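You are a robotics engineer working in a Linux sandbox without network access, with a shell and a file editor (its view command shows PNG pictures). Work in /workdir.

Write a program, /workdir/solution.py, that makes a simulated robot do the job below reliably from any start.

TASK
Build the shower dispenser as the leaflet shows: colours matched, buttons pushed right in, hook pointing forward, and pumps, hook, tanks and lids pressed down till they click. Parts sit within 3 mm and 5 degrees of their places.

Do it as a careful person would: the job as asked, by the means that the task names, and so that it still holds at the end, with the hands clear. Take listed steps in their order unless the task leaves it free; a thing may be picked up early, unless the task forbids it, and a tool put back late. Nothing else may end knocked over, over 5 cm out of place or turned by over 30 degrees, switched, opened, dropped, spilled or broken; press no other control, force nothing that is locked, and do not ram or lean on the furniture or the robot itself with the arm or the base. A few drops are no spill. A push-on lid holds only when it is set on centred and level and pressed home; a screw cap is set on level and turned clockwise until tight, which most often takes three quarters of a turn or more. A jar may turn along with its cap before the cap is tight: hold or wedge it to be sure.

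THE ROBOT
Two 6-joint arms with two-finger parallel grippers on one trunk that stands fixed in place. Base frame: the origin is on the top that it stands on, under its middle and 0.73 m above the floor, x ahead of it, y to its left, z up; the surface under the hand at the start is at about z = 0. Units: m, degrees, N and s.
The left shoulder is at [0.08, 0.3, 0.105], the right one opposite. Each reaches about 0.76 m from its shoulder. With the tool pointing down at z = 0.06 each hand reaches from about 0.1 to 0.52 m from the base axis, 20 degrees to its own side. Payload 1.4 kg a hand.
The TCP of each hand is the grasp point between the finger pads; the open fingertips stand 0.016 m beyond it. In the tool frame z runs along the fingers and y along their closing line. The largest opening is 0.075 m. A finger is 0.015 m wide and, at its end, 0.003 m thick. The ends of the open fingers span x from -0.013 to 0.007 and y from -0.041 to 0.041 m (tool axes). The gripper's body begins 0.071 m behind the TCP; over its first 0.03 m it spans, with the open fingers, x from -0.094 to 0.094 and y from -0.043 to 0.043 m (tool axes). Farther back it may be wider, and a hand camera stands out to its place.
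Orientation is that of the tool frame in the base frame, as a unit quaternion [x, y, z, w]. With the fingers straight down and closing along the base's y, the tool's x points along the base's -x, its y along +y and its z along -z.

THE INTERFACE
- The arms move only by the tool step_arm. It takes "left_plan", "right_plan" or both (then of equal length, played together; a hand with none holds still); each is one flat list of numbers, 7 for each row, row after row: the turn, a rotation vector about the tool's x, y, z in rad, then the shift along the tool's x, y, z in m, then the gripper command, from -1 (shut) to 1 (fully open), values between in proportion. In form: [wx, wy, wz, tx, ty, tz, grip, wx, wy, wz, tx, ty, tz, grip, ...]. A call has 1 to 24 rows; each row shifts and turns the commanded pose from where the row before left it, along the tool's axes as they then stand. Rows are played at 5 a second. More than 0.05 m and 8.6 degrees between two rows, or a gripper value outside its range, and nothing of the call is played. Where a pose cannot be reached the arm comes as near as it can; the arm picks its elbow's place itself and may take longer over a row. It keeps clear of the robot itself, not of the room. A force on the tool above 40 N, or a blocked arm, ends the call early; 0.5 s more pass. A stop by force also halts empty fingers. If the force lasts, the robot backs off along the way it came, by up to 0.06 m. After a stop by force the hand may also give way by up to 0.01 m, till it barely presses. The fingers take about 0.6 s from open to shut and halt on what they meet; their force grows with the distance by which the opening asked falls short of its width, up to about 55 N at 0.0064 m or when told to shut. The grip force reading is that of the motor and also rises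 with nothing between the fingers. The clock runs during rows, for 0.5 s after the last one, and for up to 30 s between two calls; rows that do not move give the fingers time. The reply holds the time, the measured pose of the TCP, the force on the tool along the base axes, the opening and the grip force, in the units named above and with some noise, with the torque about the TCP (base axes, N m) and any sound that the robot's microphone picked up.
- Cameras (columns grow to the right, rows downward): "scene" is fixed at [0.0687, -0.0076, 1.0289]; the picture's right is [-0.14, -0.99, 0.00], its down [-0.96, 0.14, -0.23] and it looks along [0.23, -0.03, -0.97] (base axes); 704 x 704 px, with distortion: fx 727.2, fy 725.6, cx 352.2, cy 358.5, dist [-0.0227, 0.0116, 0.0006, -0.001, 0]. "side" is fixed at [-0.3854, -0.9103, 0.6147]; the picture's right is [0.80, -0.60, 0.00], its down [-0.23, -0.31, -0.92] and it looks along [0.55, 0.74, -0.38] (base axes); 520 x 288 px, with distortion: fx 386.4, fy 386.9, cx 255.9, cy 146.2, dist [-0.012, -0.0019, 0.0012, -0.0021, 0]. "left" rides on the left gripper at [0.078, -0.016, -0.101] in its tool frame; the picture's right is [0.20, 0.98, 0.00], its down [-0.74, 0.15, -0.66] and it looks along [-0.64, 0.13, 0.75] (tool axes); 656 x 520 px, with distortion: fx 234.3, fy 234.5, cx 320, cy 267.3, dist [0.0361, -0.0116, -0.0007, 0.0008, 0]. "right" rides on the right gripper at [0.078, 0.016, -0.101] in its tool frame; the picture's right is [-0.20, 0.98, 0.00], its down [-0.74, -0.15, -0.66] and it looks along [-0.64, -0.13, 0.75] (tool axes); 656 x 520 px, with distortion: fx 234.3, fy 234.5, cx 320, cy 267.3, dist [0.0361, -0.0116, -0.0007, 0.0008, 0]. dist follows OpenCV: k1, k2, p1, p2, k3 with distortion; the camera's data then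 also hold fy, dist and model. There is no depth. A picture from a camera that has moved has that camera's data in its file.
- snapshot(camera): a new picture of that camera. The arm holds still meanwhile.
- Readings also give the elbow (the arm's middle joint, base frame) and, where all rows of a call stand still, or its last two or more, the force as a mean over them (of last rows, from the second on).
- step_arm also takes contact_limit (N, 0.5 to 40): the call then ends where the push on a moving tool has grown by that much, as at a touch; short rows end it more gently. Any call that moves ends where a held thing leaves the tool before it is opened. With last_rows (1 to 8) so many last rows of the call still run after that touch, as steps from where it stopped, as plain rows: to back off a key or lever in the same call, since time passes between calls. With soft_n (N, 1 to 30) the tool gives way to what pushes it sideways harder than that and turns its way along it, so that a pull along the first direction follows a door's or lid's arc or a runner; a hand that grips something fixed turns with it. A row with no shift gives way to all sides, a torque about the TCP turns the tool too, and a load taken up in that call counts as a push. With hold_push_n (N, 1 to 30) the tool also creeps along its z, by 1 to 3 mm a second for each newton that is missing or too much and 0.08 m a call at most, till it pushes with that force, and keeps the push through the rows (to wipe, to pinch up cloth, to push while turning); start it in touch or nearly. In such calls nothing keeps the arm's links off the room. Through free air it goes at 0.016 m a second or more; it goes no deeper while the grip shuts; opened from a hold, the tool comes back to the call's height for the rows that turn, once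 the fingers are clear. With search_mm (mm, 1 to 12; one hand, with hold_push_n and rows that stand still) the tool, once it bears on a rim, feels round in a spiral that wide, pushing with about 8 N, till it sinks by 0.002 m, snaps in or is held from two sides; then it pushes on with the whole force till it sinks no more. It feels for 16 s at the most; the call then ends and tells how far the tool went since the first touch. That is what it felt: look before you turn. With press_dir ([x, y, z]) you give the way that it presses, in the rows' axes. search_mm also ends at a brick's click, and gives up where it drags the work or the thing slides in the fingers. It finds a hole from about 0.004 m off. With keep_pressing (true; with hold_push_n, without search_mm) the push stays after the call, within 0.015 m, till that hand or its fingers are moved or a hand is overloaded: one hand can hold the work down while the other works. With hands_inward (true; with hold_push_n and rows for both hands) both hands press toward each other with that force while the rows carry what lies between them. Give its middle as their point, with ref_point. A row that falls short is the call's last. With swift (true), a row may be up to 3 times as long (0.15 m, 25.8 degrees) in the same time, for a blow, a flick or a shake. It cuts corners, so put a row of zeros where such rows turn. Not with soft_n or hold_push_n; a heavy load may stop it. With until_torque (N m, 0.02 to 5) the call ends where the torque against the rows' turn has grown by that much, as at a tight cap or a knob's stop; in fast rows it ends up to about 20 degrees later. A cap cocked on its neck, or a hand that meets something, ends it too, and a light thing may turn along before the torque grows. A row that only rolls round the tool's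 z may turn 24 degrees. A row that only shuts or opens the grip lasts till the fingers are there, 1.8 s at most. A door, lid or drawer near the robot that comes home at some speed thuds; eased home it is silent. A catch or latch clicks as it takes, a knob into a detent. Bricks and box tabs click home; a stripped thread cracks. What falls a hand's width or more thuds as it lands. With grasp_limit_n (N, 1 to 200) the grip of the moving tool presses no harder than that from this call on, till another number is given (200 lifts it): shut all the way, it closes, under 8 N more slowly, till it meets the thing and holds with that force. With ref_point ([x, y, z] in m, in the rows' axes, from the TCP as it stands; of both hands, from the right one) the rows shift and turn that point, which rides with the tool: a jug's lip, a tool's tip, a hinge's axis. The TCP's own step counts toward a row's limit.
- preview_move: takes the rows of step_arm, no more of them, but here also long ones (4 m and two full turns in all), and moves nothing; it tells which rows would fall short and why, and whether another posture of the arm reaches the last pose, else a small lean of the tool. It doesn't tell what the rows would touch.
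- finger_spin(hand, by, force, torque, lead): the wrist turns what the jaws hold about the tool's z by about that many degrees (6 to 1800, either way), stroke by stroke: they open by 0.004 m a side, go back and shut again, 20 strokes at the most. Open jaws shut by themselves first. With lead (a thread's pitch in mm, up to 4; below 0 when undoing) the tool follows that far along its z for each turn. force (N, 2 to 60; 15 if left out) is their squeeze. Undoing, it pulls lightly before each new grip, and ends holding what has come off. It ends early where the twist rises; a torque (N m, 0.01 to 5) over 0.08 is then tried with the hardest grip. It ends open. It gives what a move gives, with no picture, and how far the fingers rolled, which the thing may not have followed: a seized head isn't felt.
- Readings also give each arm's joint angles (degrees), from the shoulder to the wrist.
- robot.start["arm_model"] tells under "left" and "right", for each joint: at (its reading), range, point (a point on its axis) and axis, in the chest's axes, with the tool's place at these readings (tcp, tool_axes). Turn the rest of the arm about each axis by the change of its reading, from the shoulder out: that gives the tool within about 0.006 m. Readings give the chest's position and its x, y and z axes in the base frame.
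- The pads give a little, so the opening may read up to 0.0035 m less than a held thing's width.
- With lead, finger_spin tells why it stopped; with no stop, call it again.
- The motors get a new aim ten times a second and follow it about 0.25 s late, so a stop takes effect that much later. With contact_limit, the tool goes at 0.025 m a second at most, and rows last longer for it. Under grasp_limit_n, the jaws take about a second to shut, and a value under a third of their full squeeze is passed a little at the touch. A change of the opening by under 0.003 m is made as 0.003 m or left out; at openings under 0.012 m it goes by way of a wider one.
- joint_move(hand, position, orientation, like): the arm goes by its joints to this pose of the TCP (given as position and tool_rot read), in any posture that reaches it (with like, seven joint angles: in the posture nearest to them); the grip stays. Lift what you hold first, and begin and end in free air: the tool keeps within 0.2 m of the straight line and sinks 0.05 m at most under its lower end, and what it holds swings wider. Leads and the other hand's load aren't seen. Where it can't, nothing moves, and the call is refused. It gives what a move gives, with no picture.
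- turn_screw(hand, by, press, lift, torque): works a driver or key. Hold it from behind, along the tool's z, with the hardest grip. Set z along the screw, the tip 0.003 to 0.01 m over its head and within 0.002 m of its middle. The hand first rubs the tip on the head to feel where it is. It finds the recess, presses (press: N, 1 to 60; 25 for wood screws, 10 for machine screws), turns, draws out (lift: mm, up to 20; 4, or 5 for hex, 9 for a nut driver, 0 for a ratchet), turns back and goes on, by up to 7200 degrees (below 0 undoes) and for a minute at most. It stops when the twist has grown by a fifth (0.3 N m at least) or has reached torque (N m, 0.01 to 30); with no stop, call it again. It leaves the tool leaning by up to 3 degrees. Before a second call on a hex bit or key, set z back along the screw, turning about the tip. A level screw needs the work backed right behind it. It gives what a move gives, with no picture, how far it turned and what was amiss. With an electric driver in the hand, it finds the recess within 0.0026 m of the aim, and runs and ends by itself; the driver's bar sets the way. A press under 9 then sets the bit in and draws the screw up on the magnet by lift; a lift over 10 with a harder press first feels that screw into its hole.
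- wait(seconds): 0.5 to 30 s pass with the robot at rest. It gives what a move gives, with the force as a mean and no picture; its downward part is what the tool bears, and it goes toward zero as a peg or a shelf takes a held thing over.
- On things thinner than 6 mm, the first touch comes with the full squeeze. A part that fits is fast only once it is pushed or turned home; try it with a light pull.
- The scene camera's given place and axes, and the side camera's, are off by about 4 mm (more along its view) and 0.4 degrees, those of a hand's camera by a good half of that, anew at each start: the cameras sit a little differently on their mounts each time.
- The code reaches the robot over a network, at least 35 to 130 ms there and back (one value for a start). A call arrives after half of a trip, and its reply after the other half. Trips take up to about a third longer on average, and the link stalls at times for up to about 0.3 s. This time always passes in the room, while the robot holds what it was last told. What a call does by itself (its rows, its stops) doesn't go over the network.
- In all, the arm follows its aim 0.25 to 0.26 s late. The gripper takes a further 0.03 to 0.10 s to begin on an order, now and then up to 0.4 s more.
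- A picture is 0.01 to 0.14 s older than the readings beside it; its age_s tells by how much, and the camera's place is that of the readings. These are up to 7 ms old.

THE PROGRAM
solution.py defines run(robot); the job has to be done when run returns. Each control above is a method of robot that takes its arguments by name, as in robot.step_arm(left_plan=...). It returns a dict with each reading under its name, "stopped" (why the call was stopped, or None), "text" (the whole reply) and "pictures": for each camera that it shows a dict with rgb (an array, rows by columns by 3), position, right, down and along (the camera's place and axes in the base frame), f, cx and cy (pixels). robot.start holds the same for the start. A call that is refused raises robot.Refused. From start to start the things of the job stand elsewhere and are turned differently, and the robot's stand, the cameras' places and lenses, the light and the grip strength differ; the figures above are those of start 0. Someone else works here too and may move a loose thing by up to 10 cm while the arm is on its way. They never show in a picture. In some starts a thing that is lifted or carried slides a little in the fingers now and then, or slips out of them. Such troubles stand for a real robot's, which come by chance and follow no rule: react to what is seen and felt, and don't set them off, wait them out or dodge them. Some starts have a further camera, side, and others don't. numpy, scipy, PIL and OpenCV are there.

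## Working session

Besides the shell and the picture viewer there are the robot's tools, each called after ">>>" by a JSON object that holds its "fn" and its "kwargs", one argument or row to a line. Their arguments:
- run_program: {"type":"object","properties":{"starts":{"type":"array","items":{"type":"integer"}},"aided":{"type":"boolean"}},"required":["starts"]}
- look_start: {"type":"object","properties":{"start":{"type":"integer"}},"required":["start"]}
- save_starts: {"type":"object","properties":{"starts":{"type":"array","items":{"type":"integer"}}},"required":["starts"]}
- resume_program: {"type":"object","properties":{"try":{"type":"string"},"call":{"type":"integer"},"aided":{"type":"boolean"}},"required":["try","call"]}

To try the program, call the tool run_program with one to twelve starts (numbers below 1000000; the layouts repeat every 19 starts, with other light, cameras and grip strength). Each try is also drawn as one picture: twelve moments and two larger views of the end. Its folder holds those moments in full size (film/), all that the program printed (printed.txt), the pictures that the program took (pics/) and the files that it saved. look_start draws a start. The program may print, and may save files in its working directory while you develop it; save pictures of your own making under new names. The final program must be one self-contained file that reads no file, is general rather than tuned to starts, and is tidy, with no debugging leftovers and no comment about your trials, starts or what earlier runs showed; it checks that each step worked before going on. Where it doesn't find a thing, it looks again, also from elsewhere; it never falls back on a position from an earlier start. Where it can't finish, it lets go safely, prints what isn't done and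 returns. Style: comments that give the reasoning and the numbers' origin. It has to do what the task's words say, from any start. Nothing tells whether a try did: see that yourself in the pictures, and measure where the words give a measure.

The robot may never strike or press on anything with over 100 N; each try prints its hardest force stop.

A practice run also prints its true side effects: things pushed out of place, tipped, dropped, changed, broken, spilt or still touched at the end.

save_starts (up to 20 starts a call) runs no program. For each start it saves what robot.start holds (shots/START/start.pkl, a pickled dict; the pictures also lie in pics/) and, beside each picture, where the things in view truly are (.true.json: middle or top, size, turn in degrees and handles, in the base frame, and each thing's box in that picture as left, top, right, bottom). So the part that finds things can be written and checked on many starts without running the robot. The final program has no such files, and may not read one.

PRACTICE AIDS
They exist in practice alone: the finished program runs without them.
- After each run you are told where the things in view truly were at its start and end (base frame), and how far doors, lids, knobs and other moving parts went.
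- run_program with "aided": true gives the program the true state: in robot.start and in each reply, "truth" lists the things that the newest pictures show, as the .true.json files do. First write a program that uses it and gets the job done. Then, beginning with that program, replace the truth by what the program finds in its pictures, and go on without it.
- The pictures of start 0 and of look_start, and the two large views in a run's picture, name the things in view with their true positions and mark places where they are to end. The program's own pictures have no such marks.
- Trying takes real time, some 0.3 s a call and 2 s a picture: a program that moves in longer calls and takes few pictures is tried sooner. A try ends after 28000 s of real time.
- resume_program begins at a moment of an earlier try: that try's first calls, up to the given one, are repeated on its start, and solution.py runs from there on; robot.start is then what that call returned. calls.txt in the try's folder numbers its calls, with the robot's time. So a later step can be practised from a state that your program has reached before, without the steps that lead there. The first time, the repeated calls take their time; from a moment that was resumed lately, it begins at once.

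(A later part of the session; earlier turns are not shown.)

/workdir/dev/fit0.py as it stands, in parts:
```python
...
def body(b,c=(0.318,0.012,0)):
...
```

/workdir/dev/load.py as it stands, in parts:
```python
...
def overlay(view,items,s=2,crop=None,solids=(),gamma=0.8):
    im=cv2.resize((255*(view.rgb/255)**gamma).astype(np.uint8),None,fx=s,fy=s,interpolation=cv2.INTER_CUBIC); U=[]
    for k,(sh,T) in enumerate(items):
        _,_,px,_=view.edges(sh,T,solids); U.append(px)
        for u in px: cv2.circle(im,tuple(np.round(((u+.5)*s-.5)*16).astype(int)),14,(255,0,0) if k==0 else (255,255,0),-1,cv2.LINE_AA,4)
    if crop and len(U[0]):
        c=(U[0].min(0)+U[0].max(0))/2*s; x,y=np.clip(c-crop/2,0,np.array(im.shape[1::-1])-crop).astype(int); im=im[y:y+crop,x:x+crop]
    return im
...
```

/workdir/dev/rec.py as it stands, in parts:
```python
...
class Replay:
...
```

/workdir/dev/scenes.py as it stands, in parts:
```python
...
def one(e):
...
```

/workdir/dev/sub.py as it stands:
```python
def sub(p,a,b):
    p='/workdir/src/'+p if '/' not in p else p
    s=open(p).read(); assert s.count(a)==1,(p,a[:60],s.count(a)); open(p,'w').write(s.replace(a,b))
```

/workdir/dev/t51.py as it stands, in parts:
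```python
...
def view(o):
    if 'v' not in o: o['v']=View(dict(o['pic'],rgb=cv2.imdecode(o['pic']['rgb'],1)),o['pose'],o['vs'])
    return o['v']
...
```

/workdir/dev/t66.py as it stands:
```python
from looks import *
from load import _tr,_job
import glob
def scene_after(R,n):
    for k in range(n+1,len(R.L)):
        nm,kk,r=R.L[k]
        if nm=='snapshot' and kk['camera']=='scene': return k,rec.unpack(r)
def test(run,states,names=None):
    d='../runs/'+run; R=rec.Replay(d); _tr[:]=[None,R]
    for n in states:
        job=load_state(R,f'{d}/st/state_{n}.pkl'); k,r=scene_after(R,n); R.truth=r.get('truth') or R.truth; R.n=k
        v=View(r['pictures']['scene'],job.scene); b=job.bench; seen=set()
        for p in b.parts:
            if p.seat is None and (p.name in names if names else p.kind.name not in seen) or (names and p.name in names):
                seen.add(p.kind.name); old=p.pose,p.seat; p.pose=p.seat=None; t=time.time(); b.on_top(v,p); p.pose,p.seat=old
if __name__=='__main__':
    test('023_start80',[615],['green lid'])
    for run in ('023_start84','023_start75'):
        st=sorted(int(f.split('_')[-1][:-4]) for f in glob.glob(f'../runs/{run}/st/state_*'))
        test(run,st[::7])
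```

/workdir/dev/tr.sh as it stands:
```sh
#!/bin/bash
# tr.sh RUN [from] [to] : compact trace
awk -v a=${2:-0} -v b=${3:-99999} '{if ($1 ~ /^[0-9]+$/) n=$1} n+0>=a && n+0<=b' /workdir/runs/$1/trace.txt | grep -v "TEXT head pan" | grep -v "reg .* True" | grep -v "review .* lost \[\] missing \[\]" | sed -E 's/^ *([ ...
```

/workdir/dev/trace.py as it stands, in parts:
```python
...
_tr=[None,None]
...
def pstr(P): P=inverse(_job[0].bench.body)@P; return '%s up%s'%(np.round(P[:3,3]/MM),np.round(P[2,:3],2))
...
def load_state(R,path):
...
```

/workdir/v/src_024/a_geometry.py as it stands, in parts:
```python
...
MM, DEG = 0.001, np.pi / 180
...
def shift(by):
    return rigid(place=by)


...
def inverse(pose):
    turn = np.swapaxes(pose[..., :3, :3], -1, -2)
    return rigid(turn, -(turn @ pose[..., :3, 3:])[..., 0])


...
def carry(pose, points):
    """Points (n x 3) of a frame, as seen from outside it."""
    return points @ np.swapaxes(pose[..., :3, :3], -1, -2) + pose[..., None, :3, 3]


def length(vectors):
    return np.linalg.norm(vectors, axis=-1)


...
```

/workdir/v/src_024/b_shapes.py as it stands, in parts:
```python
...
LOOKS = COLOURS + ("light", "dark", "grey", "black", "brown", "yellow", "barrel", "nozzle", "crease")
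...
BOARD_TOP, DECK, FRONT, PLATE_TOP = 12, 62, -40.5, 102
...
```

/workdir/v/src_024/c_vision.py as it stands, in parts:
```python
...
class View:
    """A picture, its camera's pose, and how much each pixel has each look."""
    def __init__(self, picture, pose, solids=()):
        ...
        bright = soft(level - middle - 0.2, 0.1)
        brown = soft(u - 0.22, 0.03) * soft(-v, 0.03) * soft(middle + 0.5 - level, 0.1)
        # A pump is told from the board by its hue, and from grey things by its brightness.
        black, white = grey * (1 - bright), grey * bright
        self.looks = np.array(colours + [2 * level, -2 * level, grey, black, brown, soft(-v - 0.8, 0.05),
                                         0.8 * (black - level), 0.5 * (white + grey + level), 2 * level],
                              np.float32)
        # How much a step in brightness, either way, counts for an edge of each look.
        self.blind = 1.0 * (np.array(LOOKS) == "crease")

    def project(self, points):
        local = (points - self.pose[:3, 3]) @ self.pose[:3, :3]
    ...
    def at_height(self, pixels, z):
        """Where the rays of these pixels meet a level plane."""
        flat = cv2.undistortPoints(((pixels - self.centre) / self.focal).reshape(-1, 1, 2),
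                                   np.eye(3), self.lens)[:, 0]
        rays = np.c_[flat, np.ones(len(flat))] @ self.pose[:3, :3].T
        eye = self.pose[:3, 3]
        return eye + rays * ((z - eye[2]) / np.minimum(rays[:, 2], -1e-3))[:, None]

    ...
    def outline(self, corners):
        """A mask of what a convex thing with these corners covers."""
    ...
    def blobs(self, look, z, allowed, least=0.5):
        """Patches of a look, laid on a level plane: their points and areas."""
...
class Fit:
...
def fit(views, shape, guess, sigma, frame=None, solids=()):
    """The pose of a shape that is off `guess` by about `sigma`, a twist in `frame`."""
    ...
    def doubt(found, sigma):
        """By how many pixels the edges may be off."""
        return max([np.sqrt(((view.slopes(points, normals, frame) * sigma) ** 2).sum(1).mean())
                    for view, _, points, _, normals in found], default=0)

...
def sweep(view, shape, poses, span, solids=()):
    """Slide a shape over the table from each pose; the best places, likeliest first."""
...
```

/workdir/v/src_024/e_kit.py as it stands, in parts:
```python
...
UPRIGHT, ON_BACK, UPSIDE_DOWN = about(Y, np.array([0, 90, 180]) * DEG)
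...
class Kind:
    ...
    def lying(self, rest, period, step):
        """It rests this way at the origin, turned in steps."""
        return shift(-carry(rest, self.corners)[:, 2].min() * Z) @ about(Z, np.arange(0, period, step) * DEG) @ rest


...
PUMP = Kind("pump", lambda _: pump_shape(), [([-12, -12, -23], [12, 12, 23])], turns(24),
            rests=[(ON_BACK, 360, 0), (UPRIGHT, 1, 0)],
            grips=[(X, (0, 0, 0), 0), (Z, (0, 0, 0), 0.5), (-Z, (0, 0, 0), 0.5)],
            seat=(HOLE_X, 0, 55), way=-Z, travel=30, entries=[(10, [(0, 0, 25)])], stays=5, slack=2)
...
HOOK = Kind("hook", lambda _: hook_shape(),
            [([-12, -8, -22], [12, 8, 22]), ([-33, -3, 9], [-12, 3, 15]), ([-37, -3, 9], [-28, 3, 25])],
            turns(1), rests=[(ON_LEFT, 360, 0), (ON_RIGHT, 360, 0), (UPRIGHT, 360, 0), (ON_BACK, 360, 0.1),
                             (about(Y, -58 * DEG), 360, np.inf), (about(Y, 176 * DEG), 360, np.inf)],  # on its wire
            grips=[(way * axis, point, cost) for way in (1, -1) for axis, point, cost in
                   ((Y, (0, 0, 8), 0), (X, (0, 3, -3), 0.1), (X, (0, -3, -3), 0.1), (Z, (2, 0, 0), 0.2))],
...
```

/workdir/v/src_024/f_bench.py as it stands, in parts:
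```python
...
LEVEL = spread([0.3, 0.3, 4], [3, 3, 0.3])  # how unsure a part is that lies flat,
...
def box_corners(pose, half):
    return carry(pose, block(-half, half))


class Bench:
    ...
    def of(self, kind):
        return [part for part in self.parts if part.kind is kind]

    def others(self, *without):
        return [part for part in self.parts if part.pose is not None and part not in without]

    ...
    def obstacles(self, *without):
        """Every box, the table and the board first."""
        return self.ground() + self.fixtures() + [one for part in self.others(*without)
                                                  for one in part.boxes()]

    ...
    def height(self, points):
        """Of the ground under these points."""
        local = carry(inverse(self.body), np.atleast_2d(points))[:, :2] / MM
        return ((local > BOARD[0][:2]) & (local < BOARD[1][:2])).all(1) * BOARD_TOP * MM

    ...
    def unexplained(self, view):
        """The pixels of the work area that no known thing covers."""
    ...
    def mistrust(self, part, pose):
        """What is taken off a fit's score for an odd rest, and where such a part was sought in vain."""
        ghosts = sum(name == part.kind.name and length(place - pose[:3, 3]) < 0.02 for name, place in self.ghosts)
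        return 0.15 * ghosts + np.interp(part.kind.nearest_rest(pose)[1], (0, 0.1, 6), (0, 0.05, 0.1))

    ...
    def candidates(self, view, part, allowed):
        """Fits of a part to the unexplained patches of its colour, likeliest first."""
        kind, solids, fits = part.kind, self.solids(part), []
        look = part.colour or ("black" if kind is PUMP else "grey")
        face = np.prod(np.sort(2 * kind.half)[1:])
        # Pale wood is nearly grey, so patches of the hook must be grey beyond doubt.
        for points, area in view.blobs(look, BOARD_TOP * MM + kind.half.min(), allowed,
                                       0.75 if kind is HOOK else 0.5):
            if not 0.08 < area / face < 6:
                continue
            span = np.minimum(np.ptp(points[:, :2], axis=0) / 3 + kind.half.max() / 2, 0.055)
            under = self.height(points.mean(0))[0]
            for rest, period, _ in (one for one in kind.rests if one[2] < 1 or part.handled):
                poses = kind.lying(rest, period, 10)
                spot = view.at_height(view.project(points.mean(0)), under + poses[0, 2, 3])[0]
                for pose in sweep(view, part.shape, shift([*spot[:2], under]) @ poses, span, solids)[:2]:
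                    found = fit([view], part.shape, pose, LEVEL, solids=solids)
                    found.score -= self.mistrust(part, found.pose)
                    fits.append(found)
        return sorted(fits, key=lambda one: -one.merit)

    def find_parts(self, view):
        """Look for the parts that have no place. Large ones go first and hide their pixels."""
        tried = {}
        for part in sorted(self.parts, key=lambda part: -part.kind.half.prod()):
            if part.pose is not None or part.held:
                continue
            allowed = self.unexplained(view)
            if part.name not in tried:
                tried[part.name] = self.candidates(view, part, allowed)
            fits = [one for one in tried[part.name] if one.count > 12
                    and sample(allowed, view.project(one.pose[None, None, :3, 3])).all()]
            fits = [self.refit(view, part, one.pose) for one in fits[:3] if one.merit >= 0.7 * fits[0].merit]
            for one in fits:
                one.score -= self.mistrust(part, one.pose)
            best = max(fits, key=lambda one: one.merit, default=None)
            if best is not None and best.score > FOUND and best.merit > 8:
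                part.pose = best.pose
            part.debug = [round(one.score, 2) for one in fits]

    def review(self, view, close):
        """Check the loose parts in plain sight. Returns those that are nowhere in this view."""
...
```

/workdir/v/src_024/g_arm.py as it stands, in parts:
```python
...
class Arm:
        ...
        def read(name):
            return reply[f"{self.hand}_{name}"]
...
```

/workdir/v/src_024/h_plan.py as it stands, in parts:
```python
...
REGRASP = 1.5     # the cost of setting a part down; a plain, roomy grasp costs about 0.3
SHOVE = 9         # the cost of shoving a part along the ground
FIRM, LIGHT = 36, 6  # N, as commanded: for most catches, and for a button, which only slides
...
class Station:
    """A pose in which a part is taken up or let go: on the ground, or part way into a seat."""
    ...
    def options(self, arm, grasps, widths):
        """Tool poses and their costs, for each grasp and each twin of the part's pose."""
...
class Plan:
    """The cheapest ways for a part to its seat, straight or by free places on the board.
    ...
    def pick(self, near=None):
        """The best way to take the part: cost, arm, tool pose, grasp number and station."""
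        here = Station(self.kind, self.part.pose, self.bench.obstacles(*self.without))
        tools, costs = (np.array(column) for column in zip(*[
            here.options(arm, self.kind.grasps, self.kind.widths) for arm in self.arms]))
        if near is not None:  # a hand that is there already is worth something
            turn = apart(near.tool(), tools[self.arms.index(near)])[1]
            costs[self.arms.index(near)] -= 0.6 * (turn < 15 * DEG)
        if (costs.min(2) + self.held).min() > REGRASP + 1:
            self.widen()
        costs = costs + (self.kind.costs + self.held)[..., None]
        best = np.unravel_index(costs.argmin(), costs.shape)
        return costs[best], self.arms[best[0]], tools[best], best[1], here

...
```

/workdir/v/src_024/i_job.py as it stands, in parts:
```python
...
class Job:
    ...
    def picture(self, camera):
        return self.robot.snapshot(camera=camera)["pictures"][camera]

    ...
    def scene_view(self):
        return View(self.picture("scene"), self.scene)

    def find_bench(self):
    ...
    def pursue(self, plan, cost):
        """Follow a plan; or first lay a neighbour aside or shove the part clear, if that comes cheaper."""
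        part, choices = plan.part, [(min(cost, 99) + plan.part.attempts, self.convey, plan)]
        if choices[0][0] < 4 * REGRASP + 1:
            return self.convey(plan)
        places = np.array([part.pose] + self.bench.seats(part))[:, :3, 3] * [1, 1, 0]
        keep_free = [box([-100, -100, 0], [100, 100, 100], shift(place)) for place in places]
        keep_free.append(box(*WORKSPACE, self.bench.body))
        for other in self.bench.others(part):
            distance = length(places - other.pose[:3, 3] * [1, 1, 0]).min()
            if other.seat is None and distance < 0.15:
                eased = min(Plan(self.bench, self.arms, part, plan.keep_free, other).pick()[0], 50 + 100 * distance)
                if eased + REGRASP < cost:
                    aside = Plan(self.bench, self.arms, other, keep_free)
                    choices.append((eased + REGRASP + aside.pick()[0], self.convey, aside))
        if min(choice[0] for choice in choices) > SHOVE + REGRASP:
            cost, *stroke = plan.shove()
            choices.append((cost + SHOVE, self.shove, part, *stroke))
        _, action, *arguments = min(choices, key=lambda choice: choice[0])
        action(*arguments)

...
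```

View /workdir/v/a.png

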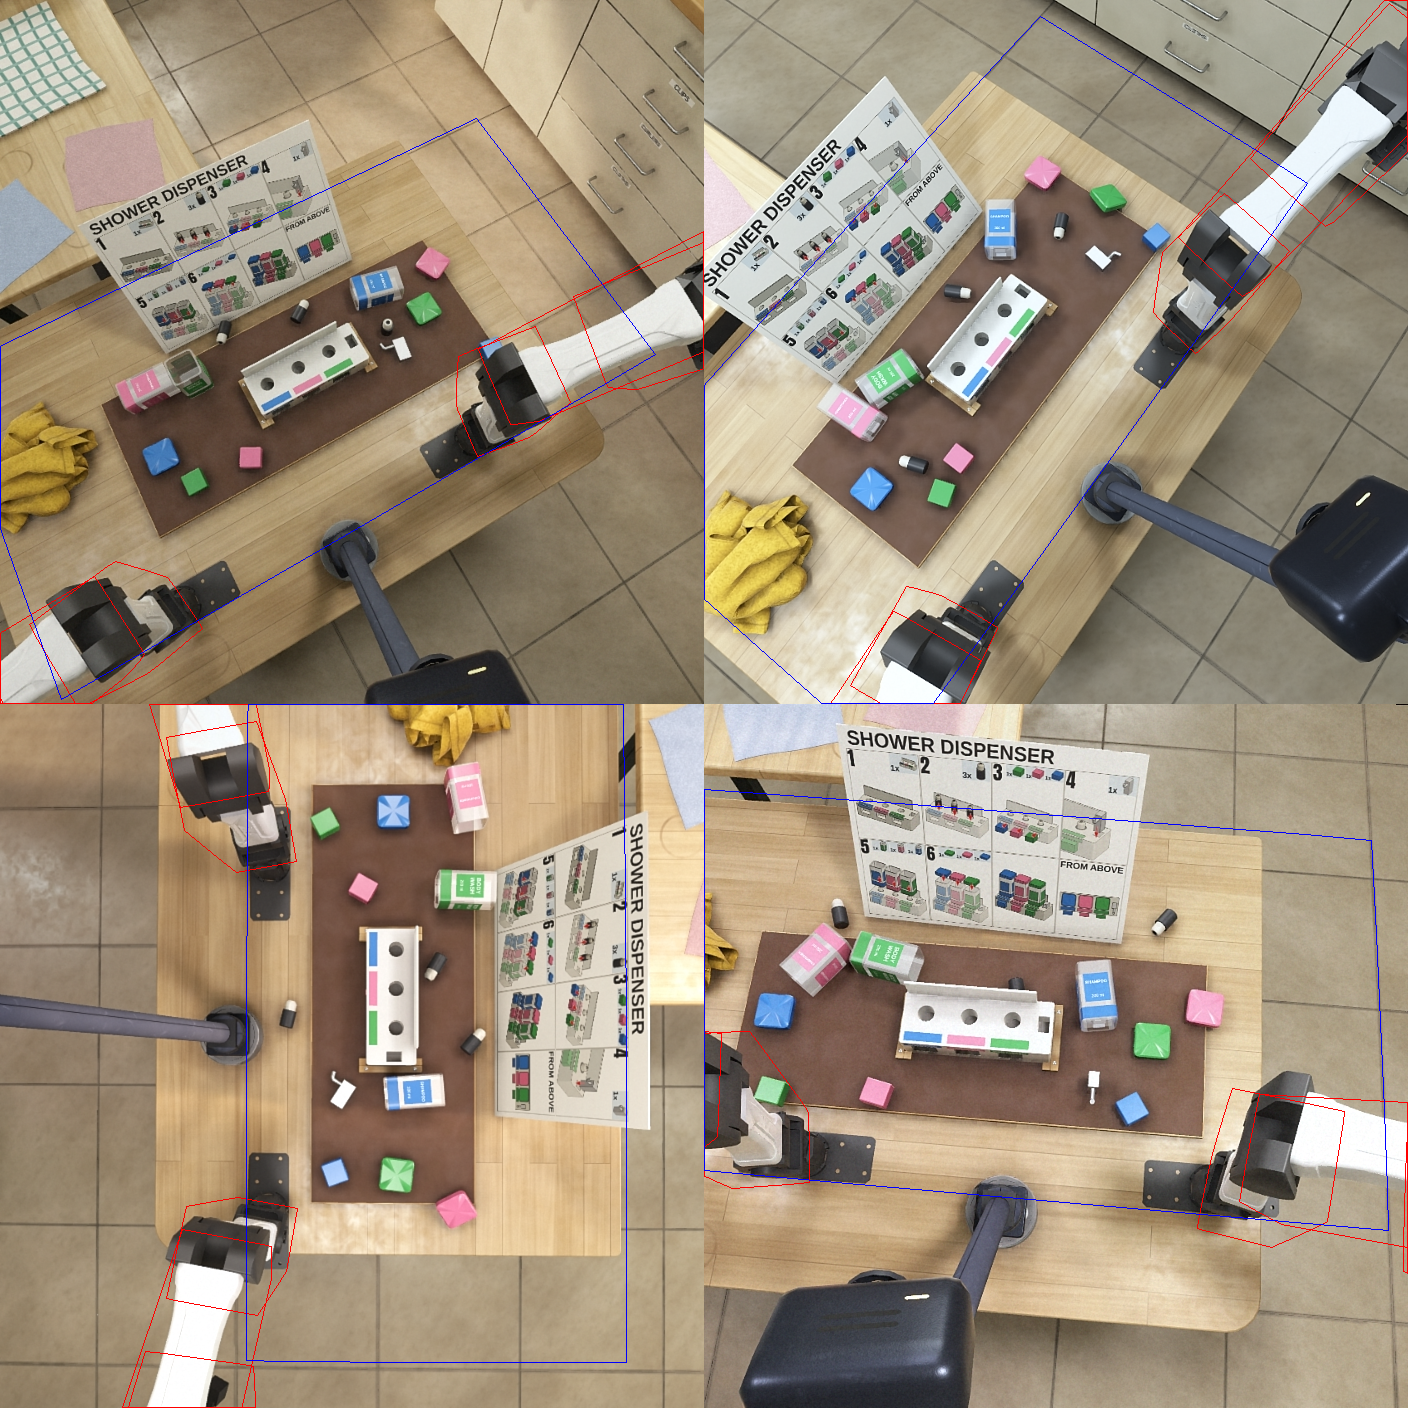

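```bash
cd /workdir/dev; python3 - <<'E'
from sub import sub
sub('c_vision.py','''        self.blind = 1.0 * (np.array(LOOKS) == "crease")
''','''        self.blind = 1.0 * (np.array(LOOKS) == "crease")
        self.foreign = np.zeros(self.size[::-1], np.uint8)  # where the robot's arms may show
''')
sub('f_bench.py','''        face = np.prod(np.sort(2 * kind.half)[1:])
''','''        face = np.prod(np.sort(2 * kind.half)[1:])
        if not part.colour:  # the arms have black and grey pieces too
            allowed = allowed & (1 - view.foreign)
''')
sub('i_job.py','''        return View(self.picture("scene"), self.scene)
''','''        view = View(self.picture("scene"), self.scene)
        for arm in self.arms:
            for pose, half in arm.outline(arm.q):  # an elbow may be 2 cm from where it is read
                view.foreign |= view.outline(box_corners(pose, half + 20 * MM))
        return view
''')
sub('h_plan.py','''        here = Station(self.kind, self.part.pose, self.bench.obstacles(*self.without))
        tools, costs = (np.array(column) for column in zip(*[
            here.options(arm, self.kind.grasps, self.kind.widths) for arm in self.arms]))
''','''        best = self.pick_at(0, near)
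        if best[0] > 2 * REGRASP + SHALLOW:
            best = min(best, self.pick_at(3 * MM, near), key=lambda choice: choice[0])
        return best

    def pick_at(self, lift, near):
        here = Station(self.kind, shift(lift * Z) @ self.part.pose, self.bench.obstacles(*self.without))
        tools, costs = (np.array(column) for column in zip(*[
            here.options(arm, self.kind.grasps, self.kind.widths) for arm in self.arms]))
''')
sub('h_plan.py','''        return costs[best], self.arms[best[0]], tools[best], best[1], here''','''        return costs[best] + SHALLOW * (lift > 0), self.arms[best[0]], tools[best], best[1], here''')
sub('h_plan.py','''SHOVE = 9  ''','''SHALLOW = 1       # the cost of taking a part 3 mm higher, so that the fingertips clear what it lies by
SHOVE = 9  ''')
sub('i_job.py','''        for other in self.bench.others(part):
            distance = length(places - other.pose[:3, 3] * [1, 1, 0]).min()
            if other.seat is None and distance < 0.15:
                eased = min(Plan(self.bench, self.arms, part, plan.keep_free, other).pick()[0], 50 + 100 * distance)
''','''        barred = slice(1) if np.isfinite(plan.held).any() else slice(1, None)  # its own place, or its seats
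        for other in self.bench.others(part):
            distances = length(places - other.pose[:3, 3] * [1, 1, 0])
            if other.seat is None and distances.min() < 0.15:
                eased = Plan(self.bench, self.arms, part, plan.keep_free, other).pick()[0]
                if (distances[barred] < 0.12).any():  # it may be one of two that are in the way
                    eased = min(eased, 50 + 100 * distances[barred].min())
''')
E
cat > t67.py <<'E'
from t66 import *
from load import _tr,_job
d='../runs/024_start81'; R=rec.Replay(d); _tr[:]=[None,R]
for n in (38,166,209):
    job=load_state(R,f'{d}/st/state_{n}.pkl'); b=job.bench; R.n=n
    k,r=scene_after(R,n); R.truth=r['truth']; R.n=k-1
    if n==38:
        for p in b.parts: p.pose=None
        v=job.scene_view(); b.review(v,False); print([pstr(p.pose) for p in b.of(PUMP)])
    for p in b.of(PUMP):
        if not p.home: Plan(b,job.arms,p).pick()
E
python3 t67.py | cut -c1-200; grep -n "here.pose\|here\." ../src/i_job.py
```

```text
  39    0.0   review False lost [] missing ['pump'] 7.7s
116:            """The farther a part would have slipped, the better it must fit there."""
261:            arm.opening = here.opening(arm, tool, width)
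268:        arm.opening = here.opening(arm, tool, width)
269:        with self.way_out(arm, shift(here.clear(tool) * Z) @ tool):
270:            arm.settle(shift((here.clear(tool) - 15 * MM) * Z) @ tool, 15 * MM * Z, Z, PAD * Z, 1.3 * MM)
285:        self.look(arm, doubtful=self.bench.may_lean(part, here.pose))Traceback (most recent call last):
  File "/workdir/dev/t67.py", line 9, in <module>
    v=job.scene_view(); b.review(v,False); print([pstr(p.pose) for p in b.of(PUMP)])
                                                  ~~~~^^^^^^^^
  File "<string>", line 36, in pstr
ValueError: matmul: Input operand 1 does not have enough dimensions (has 0, gufunc core with signature (n?,k),(k,m?)->(n?,m?) requires 1)
```

```bash
cd /workdir/dev; cat > t67.py <<'E'
from t66 import *
from load import _tr,_job
d='../runs/024_start81'; R=rec.Replay(d); _tr[:]=[None,R]
for n in (38,166,209):
    job=load_state(R,f'{d}/st/state_{n}.pkl'); b=job.bench; R.n=n
    k,r=scene_after(R,n); R.truth=r['truth']; R.n=k-1
    if n==38:
        p=b.of(PUMP)[2]; p.pose=None
        v=job.scene_view()
        for f in b.candidates(v,p,b.unexplained(v))[:5]: print(pstr(f.pose),'%.2f/%d'%(f.score,f.count), round(f.merit,1))
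        P=b.body@shift(np.array([4,-177,35])*MM); f=fit([v],p.shape,P,LEVEL); print('true',pstr(f.pose),f.score,f.count,f.merit)
        print([(np.round(carry(inverse(b.body),pts.mean(0)[None])/MM),round(a/MM**2)) for pts,a in v.blobs('black',0.024,b.unexplained(v)&(1-v.foreign))])
        cv2.imwrite('../v/a.png',overlay(v,[(p.shape,f.pose)],8,crop=500)[...,::-1])
    for p in b.of(PUMP):
        if not p.home and p.pose is not None: Plan(b,job.arms,p).pick()
E
python3 t67.py | cut -c1-300; grep -n "def pump_shape" -A22 ../src/b_shapes.py
```

```text
[-289.   65.   12.] up[-1. -0. -0.] 0.39/64 6.0
[-289.  111.   12.] up[-1. -0. -0.] 0.34/70 2.7
[-276.   72.   23.] up[ 0. -0.  1.] 0.19/78 -8.4
true [   4. -177.   35.] up[0. 0. 1.] 0.7736973482176378 84 39.79057725028158
[(array([[-289.,   91.,   24.]]), 745)]
  39    0.0  pick pump [158. 105.  17.] up[-0.97  0.1   0.2 ] cost inf left lean 96 w24 0.9s true [156. 105.  18.] tilt 77 yaw 42.0, est-true [ 1.8 -0.3 -0.6]
  39    0.0  pick pump [121. -48.  24.] up[-1. -0.  0.] cost 3.6 right lean 0 w24 1.0s true [120. -47.  24.] tilt 90 yaw -129.0, est-true [ 0.5 -0.6 -0.2]
 168    0.0  pick pump [158. 105.  17.] up[-0.97  0.1   0.2 ] cost inf left lean 96 w24 0.9s true [156. 106.  17.] tilt 76 yaw 41.0, est-true [ 1.8 -1.3  0.4]
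 210    0.0  pick pump [157. 108.  17.] up[-0.97  0.11  0.24] cost 3.3 left lean 47 w24 1.0s true [156. 106.  17.] tilt 76 yaw 41.0, est-true [ 1.3  1.9 -0.4]
91:def pump_shape():
92-    shape = Shape(3)
93-    shape.solid(np.vstack([ring(10.3, -23), ring(11.8, -21), ring(11.8, 6.3)]), "barrel")
94-    shape.solid(np.vstack([ring(9, 6.3), ring(9, 19.3), ring(6.1, 23)]), "nozzle")
95-    shape.patch(ring(9, 6.3, 18), "light")   # the nozzle's foot
96-    shape.patch(ring(3.75, 23, 16), "dark")  # its bore
97-    return shape.finish()
98-
99-
100-def button_shape(colour):
101-    shape = Shape(3)
102-    half = np.array([19.0, 18.0, 11.0])
103-    shape.solid(np.vstack([block(cut - half, half - cut) for cut in 1.2 * (1 - np.eye(3))]), colour)
104-    for a, b in itertools.combinations([X, Y, Z, -X, -Y, -Z], 2):
105-        if a @ b == 0:
106-            middle, along = (a + b) * (half - 0.55), np.cross(a, b) * (half - 3)
107-            shape.edge(middle - along, middle + along, "crease", a - b / 9, b - a, a / 9 - b)
108-    return shape.finish()
109-
110-
111-def lid_shape(colour):
112-    shape = Shape(3)
113-    shape.solid(np.vstack([rounded(27, 7.5, -3), rounded(27, 7.5, 7), rounded(24.5, 5, 9)]), colour)
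```

View /workdir/v/a.png

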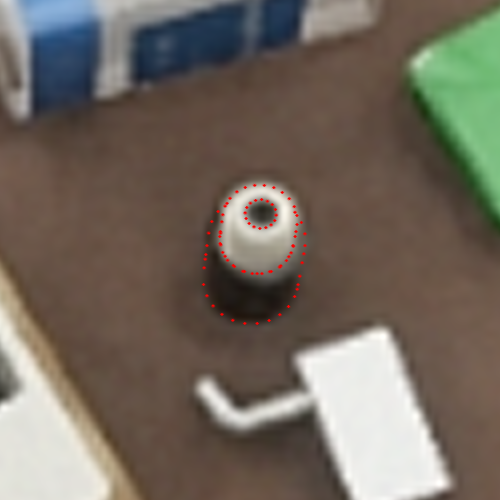

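```bash
cd /workdir/dev; python3 - <<'E'
from sub import sub
sub('f_bench.py','''        look = part.colour or ("black" if kind is PUMP else "grey")
''','')
sub('f_bench.py','''        # Pale wood is nearly grey, so patches of the hook must be grey beyond doubt.
        for points, area in view.blobs(look, BOARD_TOP * MM + kind.half.min(), allowed,
                                       0.75 if kind is HOOK else 0.5):
''','''        # Pale wood is nearly grey, so grey must be beyond doubt. A standing pump shows little black.
        looks = [(part.colour, 0.5)] if part.colour else [("grey", 0.75)] + [("black", 0.5)] * (kind is PUMP)
        for points, area in (blob for look, least in looks
                             for blob in view.blobs(look, BOARD_TOP * MM + kind.half.min(), allowed, least)):
''')
E
cat mkscenes.py scenes.py
```

```text
"""collect the first parked scene picture of each run, with the truth"""
from load import *
import rec
out=[]
for d in sorted(glob.glob('../runs/0[12][0-9]_*')):
    if d.split('/')[-1][:3]<'015' or not os.path.exists(d+'/log.pkl'): continue
    f=open(d+'/log.pkl','rb'); first=pickle.load(f)
    if first[1].get('n0'): continue
    T=None
    try:
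        for _ in range(60):
            nm,k,r=pickle.load(f)
            if k.get('camera')=='scene': T=r.get('truth'); pic=r['pictures']['scene']; break
    except EOFError: continue
    if T: T=T+[t for t in first[2]['truth'] if t['name'] not in [u['name'] for u in T]]
    if T and any(t['name']=='dispenser body' for t in T): out.append((d.split('/')[-1],first[2]['pictures']['scene'],pic,T))
pickle.dump(out,open('scenes.pkl','wb')); print(len(out),[o[0] for o in out])
"""detection on all first scene pictures"""
from load import *
from multiprocessing import Pool
def one(e):
    name,p0,pic,T=e; pic=dict(pic,rgb=cv2.imdecode(pic['rgb'],1)); b=Bench(); v=View(pic,given_pose(p0))
    if not b.find_body(v): return name,'NO BODY',[]
    f=b.locate(v,spread(0.5,[5,5,8]),v.pose); v.pose=b.body@inverse(f.pose)@v.pose; b.find_surroundings(v); b.review(v,False)
    B=np.array([t for t in T if t['name']=='dispenser body'][0]['centre'])*[1,1,0]; bad=[]; sc=[]
    for p in b.parts:
        nm={'pump':'pump unit','hook':'flannel hook'}.get(p.kind.name)
        c=[t for t in T if t['name']==nm or (p.colour and t['name'].startswith(p.colour) and t['name'].endswith(p.kind.name))]
        if p.pose is None: bad.append('%s missing%s'%(p.name,'' if c else '(hidden)')); continue
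        x=carry(inverse(b.body)@p.pose,np.array([[-0.0125,0,0.0015]])*(p.kind is HOOK))[0]
        e=min([length(np.array(t['centre'])-B-x) for t in c],default=9); sc.append(max(p.debug) if isinstance(p.debug,list) else p.debug)
        if e>9*MM: bad.append('%s off %.0f (%s)'%(p.name,e/MM,p.debug))
    return name,bad,sc
if __name__=='__main__':
    cv2.setNumThreads(1); S=[e for e in pickle.load(open('scenes.pkl','rb')) if len(sys.argv)<2 or any(e[0].endswith('t'+a) for a in sys.argv[1:])]
    with Pool(2) as P: res=P.map(one,S)
    for n,bad,sc in res:
        if bad: print(n,bad)
    sc=np.concatenate([r[2] for r in res]); print(len(S),'scenes; score percentiles',np.percentile(sc,[1,5,25,50]))
```

```bash
cd /workdir/dev; python3 mkscenes.py | cut -c1-30; time python3 scenes.py | cut -c1-200
```

```text
58 ['016_start19', '016_start2
016_start35 ['pump missing', 'pump missing', 'blue button missing', 'pink lid off 10 ([np.float64(0.64), np.float64(0.64)])']
018_start35 ['pump missing', 'pump missing', 'blue button missing', 'pink lid off 10 ([np.float64(0.65), np.float64(0.65)])']
018_start47 ['pump missing', 'pink tank missing']
019_start35 ['pump missing', 'pump missing', 'blue button missing', 'pink lid off 11 ([np.float64(0.67), np.float64(0.67)])']
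019_start47 ['pump missing', 'pink tank missing']
020_start24 ['blue button missing']
020_start35 ['pump missing', 'pump missing', 'blue button missing', 'pink lid off 10 ([np.float64(0.66), np.float64(0.66)])']
022_start66 ['pink tank missing']
022_start68 ['pump off 171 ([np.float64(0.44), np.float64(0.39)])', 'hook missing']
022_start71 ['green button missing']
022_start75 ['pump missing']
023_start68 ['pump off 171 ([np.float64(0.44), np.float64(0.39)])', 'hook missing']
023_start75 ['pump missing']
023_start81 ['blue button off 12 ([np.float64(0.59), np.float64(0.54), np.float64(0.66)])']
023_start82 ['blue button missing']
024_start68 ['pump off 171 ([np.float64(0.44), np.float64(0.39)])', 'hook missing']
58 scenes; score percentiles [0.45 0.55 0.7  0.79]
real	5m25.872s
user	9m55.118s
sys	0m1.071s
```

```bash
cd /workdir/dev; python3 - <<'E'
import re
s=open('../src/f_bench.py').read()
a=s.index('        # Pale wood is nearly grey'); b=s.index('        return sorted(fits, key=lambda one: -one.merit)')
s=s[:a]+'''        for rest, period, _ in (one for one in kind.rests if one[2] < 1 or part.handled):
            # A standing pump shows little black. Pale wood is nearly grey, so grey must be beyond doubt.
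            look = part.colour or ("black" if kind is PUMP and rest is not UPRIGHT else "grey")
            poses = kind.lying(rest, period, 10)
            for points, area in view.blobs(look, BOARD_TOP * MM + kind.half.min(), allowed,
                                           0.75 if look == "grey" else 0.5):
                if not 0.08 < area / face < 6:
                    continue
                span = np.minimum(np.ptp(points[:, :2], axis=0) / 3 + kind.half.max() / 2, 0.055)
                under = self.height(points.mean(0))[0]
                spot = view.at_height(view.project(points.mean(0)), under + poses[0, 2, 3])[0]
                for pose in sweep(view, part.shape, shift([*spot[:2], under]) @ poses, span, solids)[:2]:
                    found = fit([view], part.shape, pose, LEVEL, solids=solids)
                    found.score -= self.mistrust(part, found.pose)
                    fits.append(found)
'''+s[b:]
open('../src/f_bench.py','w').write(s)
E
time python3 scenes.py | cut -c1-200
```

```text
016_start35 ['pump missing', 'pump missing', 'blue button missing', 'pink lid off 10 ([np.float64(0.64), np.float64(0.64)])']
018_start35 ['pump missing', 'pump missing', 'blue button missing', 'pink lid off 10 ([np.float64(0.65), np.float64(0.65)])']
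018_start47 ['pump missing', 'pink tank missing']
019_start35 ['pump missing', 'pump missing', 'blue button missing', 'pink lid off 11 ([np.float64(0.67), np.float64(0.67)])']
019_start47 ['pump missing', 'pink tank missing']
020_start24 ['blue button missing']
020_start35 ['pump missing', 'pump missing', 'blue button missing', 'pink lid off 10 ([np.float64(0.66), np.float64(0.66)])']
022_start66 ['pink tank missing']
022_start68 ['pump missing']
022_start71 ['green button missing']
022_start75 ['pump off 29 ([np.float64(0.41), np.float64(0.5), np.float64(0.38)])', 'pump missing']
023_start68 ['pump missing']
023_start75 ['pump off 29 ([np.float64(0.43), np.float64(0.51), np.float64(0.38)])', 'pump missing']
023_start81 ['blue button off 12 ([np.float64(0.59), np.float64(0.54), np.float64(0.66)])']
023_start82 ['blue button missing']
024_start68 ['pump missing']
58 scenes; score percentiles [0.46 0.56 0.7  0.79]
real	5m32.918s
user	9m58.608s
sys	0m1.151s
```

```bash
cd /workdir/dev; cp ../src/f_bench.py ../v/f_bench_B.py; python3 - <<'E'
s=open('../src/f_bench.py').read()
a=s.index('        for rest, period, _ in (one for one in kind.rests if one[2] < 1 or part.handled):'); b=s.index('        return sorted(fits, key=lambda one: -one.merit)')
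s=s[:a]+'''        # Pale wood is nearly grey, so grey must be beyond doubt. A standing pump shows little black.
        looks = [(part.colour, 0.5)] if part.colour else [("grey", 0.75)] + [("black", 0.5)] * (kind is PUMP)
        for points, area in (blob for look, least in looks
                             for blob in view.blobs(look, BOARD_TOP * MM + kind.half.min(), allowed, least)):
            if not 0.08 < area / face < 6:
                continue
            span = np.minimum(np.ptp(points[:, :2], axis=0) / 3 + kind.half.max() / 2, 0.055)
            under = self.height(points.mean(0))[0]
            for rest, period, _ in (one for one in kind.rests if one[2] < 1 or part.handled):
                poses = kind.lying(rest, period, 10)
                spot = view.at_height(view.project(points.mean(0)), under + poses[0, 2, 3])[0]
                for pose in sweep(view, part.shape, shift([*spot[:2], under]) @ poses, span, solids)[:2]:
                    found = fit([view], part.shape, pose, LEVEL, solids=solids)
                    found.score -= self.mistrust(part, found.pose)
                    fits.append(found)
'''+s[b:]
old='key=lambda part: -part.kind.half.prod()'
assert old in s
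s=s.replace(old,'key=lambda part: -np.ptp(part.kind.corners, axis=0).prod()')
open('../src/f_bench.py','w').write(s)
E
time python3 scenes.py | cut -c1-200
```

```text
016_start35 ['pump missing', 'pump missing', 'blue button missing', 'pink lid off 10 ([np.float64(0.64), np.float64(0.64)])']
018_start35 ['pump missing', 'pump missing', 'blue button missing', 'pink lid off 10 ([np.float64(0.65), np.float64(0.65)])']
018_start47 ['pump missing', 'pink tank missing']
019_start35 ['pump missing', 'pump missing', 'blue button missing', 'pink lid off 11 ([np.float64(0.67), np.float64(0.67)])']
019_start47 ['pump missing', 'pink tank missing']
020_start24 ['blue button missing']
020_start35 ['pump missing', 'pump missing', 'blue button missing', 'pink lid off 10 ([np.float64(0.66), np.float64(0.66)])']
022_start66 ['pink tank missing']
022_start68 ['pump missing']
022_start71 ['green button missing']
022_start75 ['pump missing']
023_start68 ['pump missing']
023_start75 ['pump missing']
023_start81 ['blue button off 12 ([np.float64(0.59), np.float64(0.54), np.float64(0.66)])']
023_start82 ['blue button missing']
024_start68 ['pump missing']
58 scenes; score percentiles [0.46 0.56 0.71 0.79]
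real	6m33.004s
user	11m35.686s
sys	0m1.144s
```

```bash
cd /workdir/dev; grep -n TROUBLE ../runs/024_start*/trace.txt | sed 's/..\/runs\///' | cut -c1-140; for r in 58; do for n in $(grep "TROUBLE" ../runs/024_start$r/trace.txt | awk '{print $1}'); do echo "== $r $n"; ./tr.sh 024_start$r $((n-9)) $((n+1)) | cut -c1-190 | tail -14; done; done
```

```text
024_start58/trace.txt:548: 473 1128.2 TROUBLE the right arm is held up 
024_start58/trace.txt:559: 482 1151.0 TROUBLE the right arm is held up 
024_start58/trace.txt:578: 496 1188.3 TROUBLE the blue tank is not where it was 
024_start80/trace.txt:612: 519 1098.4 TROUBLE the hook does not go into its seat 
024_start81/trace.txt:111: 112  316.1 TROUBLE the pump is not where it was 
024_start87/trace.txt:544: 471 1058.1 TROUBLE the hook does not go into its seat 
024_start88/trace.txt:273: 248  620.0 TROUBLE the green button has shifted in the fingers 
024_start89/trace.txt:250: 229  583.7 TROUBLE the green button has shifted in the fingers 
024_start91/trace.txt:142: 138  358.3 TROUBLE the right arm is held up 
== 58 473
464 fingers 0.0 -> 53.0 57.7
465 glide [1.64 0.39 -6.63] F [-0.8 -0.8 -2.5]
466 hand 0.75/123 [0.48 -24.52 0.85 1.93 0.28 7.38] gap 53.3
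466 true [106 -160 80] tilt 65 yaw 173.0, est-true [-0.2 -0.6 -0.3]
466 place stage [-100 160 39] up[-1 0 0] lean 5
469 hand 0.15/123 [0.00 0.00 0.00 0.00 -0.00 0.00] gap 53.4
469 true [-85 159 62] tilt 55 yaw 5.0, est-true [-4.8 -0.2 45.7]
470 glide [-4.72 -3.57 47.64] F [-4.8 -0.7 17.2]
473 glide [-1.38 0.31 9.39] F [-3.8 -6.3 0.9]
473 TROUBLE the right arm is held up 
474 hand 0.26/121 [0.00 0.00 0.00 0.00 -0.00 0.00] gap 53.4
474 true [-91 160 59] tilt 62 yaw 7.0, est-true [-11.3 0.8 40.9]
474 place stage [70 -190 39] up[-1 0 0] lean 5
== 58 482
473 glide [-1.38 0.31 9.39] F [-3.8 -6.3 0.9]
473 TROUBLE the right arm is held up 
474 hand 0.26/121 [0.00 0.00 0.00 0.00 -0.00 0.00] gap 53.4
474 true [-91 160 59] tilt 62 yaw 7.0, est-true [-11.3 0.8 40.9]
474 place stage [70 -190 39] up[-1 0 0] lean 5
478 hand 0.27/121 [0.00 0.00 0.00 0.00 -0.00 0.00] gap 53.4
478 true [74 -179 59] tilt 63 yaw 100.0, est-true [-2.8 -12 41]
479 glide [2.31 -10.15 14.54] F [0.4 -3 11.5]
482 glide [-0.06 -0.75 -3.18] F [-5.4 -0.7 -2.3]
482 TROUBLE the right arm is held up 
483 hand 0.50/124 [-0.18 0.84 -0.09 -0.11 -0.29 22.67] gap 53.0
483 true [70 -162 66] tilt 91 yaw -132.0, est-true [0.1 -26.3 -0.9]
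483 place stage [-70 -190 39] up[-1 0 0] lean 4
== 58 496
487 glide [-1.18 -0.68 4.95] F [-2.2 -0.1 5.4]
488 glide [-2.21 -0.48 5.83] F [-0.9 0.7 7.2]
489 fingers 61.0 -> 61.1 0.0
490 glide [0.46 0.47 -0.81] F [0.5 0.5 -1.6]
490 ADVANCE ['blue tank']
493 pick blue tank [-70 -196 39] up[1 -0 0] cost 4.0 right lean 20 w54 true [-57 -216 48] tilt 102 yaw 121.0, est-true [-12.5 20.2 -9]
493 pick blue tank [-70 -196 39] up[1 -0 0] cost 4.0 right lean 20 w54 true [-57 -216 48] tilt 102 yaw 121.0, est-true [-12.5 20.2 -9]
496 review True lost ['blue tank', 'green lid'] missing []
496 TROUBLE the blue tank is not where it was 
496 ADVANCE ['blue tank']
```

```bash
cd /workdir/dev; ./tr.sh 024_start58 440 512 | cut -c1-170 | head -70; python3 looks.py ../runs/024_start58 461 466 469 474 >/dev/null 2>&1; ls ../runs/024_start58/st | grep -E "look_4[56789]" | tr '\n' ' '
```

```text
440 fingers 61.0 -> 60.7 0.0
441 glide [3.15 -0.81 -4.13] F [-3.9 0.2 -2.7]
441 ADVANCE ['blue tank', 'green tank']
441 push green tank right cost 2.4 lean 30
443 measure 1.6 0.69/129 [0.10 -0.12 0.19 0.09 0.04 1.59] true [8 -51 111] tilt 0 yaw -90.0, est-true [-0.4 0 0.1]
445 settle x2 0.7 [-0.12 -0.12 -0.04 0.44 -0.13 2.13]
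446 glide [0.51 1.29 -0.46] F [4 1.6 1.3]
447 fingers 0.0 -> 53.2 58.0
448 glide [0.51 1.4 1.03] F [2.6 1.3 3.1]
449 bear 10 [1.61 -1.59 -0.57] F [2.3 1.7 11.8] lag 2.9
450 bear 18 [1.03 -2.89 -2.04] F [1.1 2 19.8] lag 4.7
451 TEXT heard: snap
451 bear 25 [-1.31 -4.45 -7.81] F [3.1 2.2 25.6] lag 6.4
453 fingers 61.0 -> 61.1 0.0
454 glide [2.24 1.64 -5.42] F [-2 0 -0.8]
454 HOME green tank true [8 -51 110] tilt 0 yaw -90.0, est-true [-0.5 -0 -0.5]
454 ADVANCE ['blue tank']
457 pick blue tank [103 -162 39] up[-1 0 0.01] cost 3.6 right lean 20 w54 true [102 -161 39] tilt 90 yaw -5.0, est-true [1 -0.8 -0.3]
457 pick blue tank [103 -162 39] up[-1 0 0.01] cost 3.6 right lean 20 w54 true [102 -161 39] tilt 90 yaw -5.0, est-true [1 -0.8 -0.3]
460 pick blue tank [103 -161 38] up[-1 0 0] cost 3.0 right lean 20 w54 true [102 -161 39] tilt 90 yaw -5.0, est-true [1 -0.3 -0.6]
462 settle x2 0.5 [0.04 0.26 -0.08 0.70 0.52 1.77]
463 glide [0.41 0.59 -0.83] F [-0.2 -0.8 2]
464 fingers 0.0 -> 53.0 57.7
465 glide [1.64 0.39 -6.63] F [-0.8 -0.8 -2.5]
466 hand 0.75/123 [0.48 -24.52 0.85 1.93 0.28 7.38] gap 53.3
466 true [106 -160 80] tilt 65 yaw 173.0, est-true [-0.2 -0.6 -0.3]
466 place stage [-100 160 39] up[-1 0 0] lean 5
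469 hand 0.15/123 [0.00 0.00 0.00 0.00 -0.00 0.00] gap 53.4
469 true [-85 159 62] tilt 55 yaw 5.0, est-true [-4.8 -0.2 45.7]
470 glide [-4.72 -3.57 47.64] F [-4.8 -0.7 17.2]
473 glide [-1.38 0.31 9.39] F [-3.8 -6.3 0.9]
473 TROUBLE the right arm is held up 
474 hand 0.26/121 [0.00 0.00 0.00 0.00 -0.00 0.00] gap 53.4
474 true [-91 160 59] tilt 62 yaw 7.0, est-true [-11.3 0.8 40.9]
474 place stage [70 -190 39] up[-1 0 0] lean 5
478 hand 0.27/121 [0.00 0.00 0.00 0.00 -0.00 0.00] gap 53.4
478 true [74 -179 59] tilt 63 yaw 100.0, est-true [-2.8 -12 41]
479 glide [2.31 -10.15 14.54] F [0.4 -3 11.5]
482 glide [-0.06 -0.75 -3.18] F [-5.4 -0.7 -2.3]
482 TROUBLE the right arm is held up 
483 hand 0.50/124 [-0.18 0.84 -0.09 -0.11 -0.29 22.67] gap 53.0
483 true [70 -162 66] tilt 91 yaw -132.0, est-true [0.1 -26.3 -0.9]
483 place stage [-70 -190 39] up[-1 0 0] lean 4
486 hand 0.50/124 [-0.13 0.16 -0.05 -0.05 -0.03 0.04] gap 53.0
486 true [-58 -211 73] tilt 90 yaw 29.0, est-true [-12.4 22.4 -0.7]
487 glide [-1.18 -0.68 4.95] F [-2.2 -0.1 5.4]
488 glide [-2.21 -0.48 5.83] F [-0.9 0.7 7.2]
489 fingers 61.0 -> 61.1 0.0
490 glide [0.46 0.47 -0.81] F [0.5 0.5 -1.6]
490 ADVANCE ['blue tank']
493 pick blue tank [-70 -196 39] up[1 -0 0] cost 4.0 right lean 20 w54 true [-57 -216 48] tilt 102 yaw 121.0, est-true [-12.5 20.2 -9]
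493 pick blue tank [-70 -196 39] up[1 -0 0] cost 4.0 right lean 20 w54 true [-57 -216 48] tilt 102 yaw 121.0, est-true [-12.5 20.2 -9]
496 review True lost ['blue tank', 'green lid'] missing []
496 TROUBLE the blue tank is not where it was 
496 ADVANCE ['blue tank']
499 pick blue tank [-57 -216 47] up[-0.98 -0 -0.2] cost 4.0 left lean 41 w54 true [-57 -216 48] tilt 102 yaw 121.0, est-true [0.2 0.3 -0.5]
499 pick blue tank [-57 -216 47] up[-0.98 -0 -0.2] cost 4.0 left lean 41 w54 true [-57 -216 48] tilt 102 yaw 121.0, est-true [0.2 0.3 -0.5]
503 pick blue tank [-57 -217 44] up[-1 -0.01 -0.06] cost 4.0 right lean 16 w54 true [-57 -216 48] tilt 102 yaw 121.0, est-true [0.3 -1.3 -4]
509 pick blue tank [-57 -217 47] up[-0.98 -0 -0.2] cost 4.0 left lean 41 w54 true [-57 -216 48] tilt 102 yaw 121.0, est-true [0.2 -0.5 -0.7]
look_459.pkl look_46.pkl look_465.pkl look_468.pkl look_473.pkl look_477.pkl look_482.pkl look_485.pkl look_49.pkl look_495.pkl 
```

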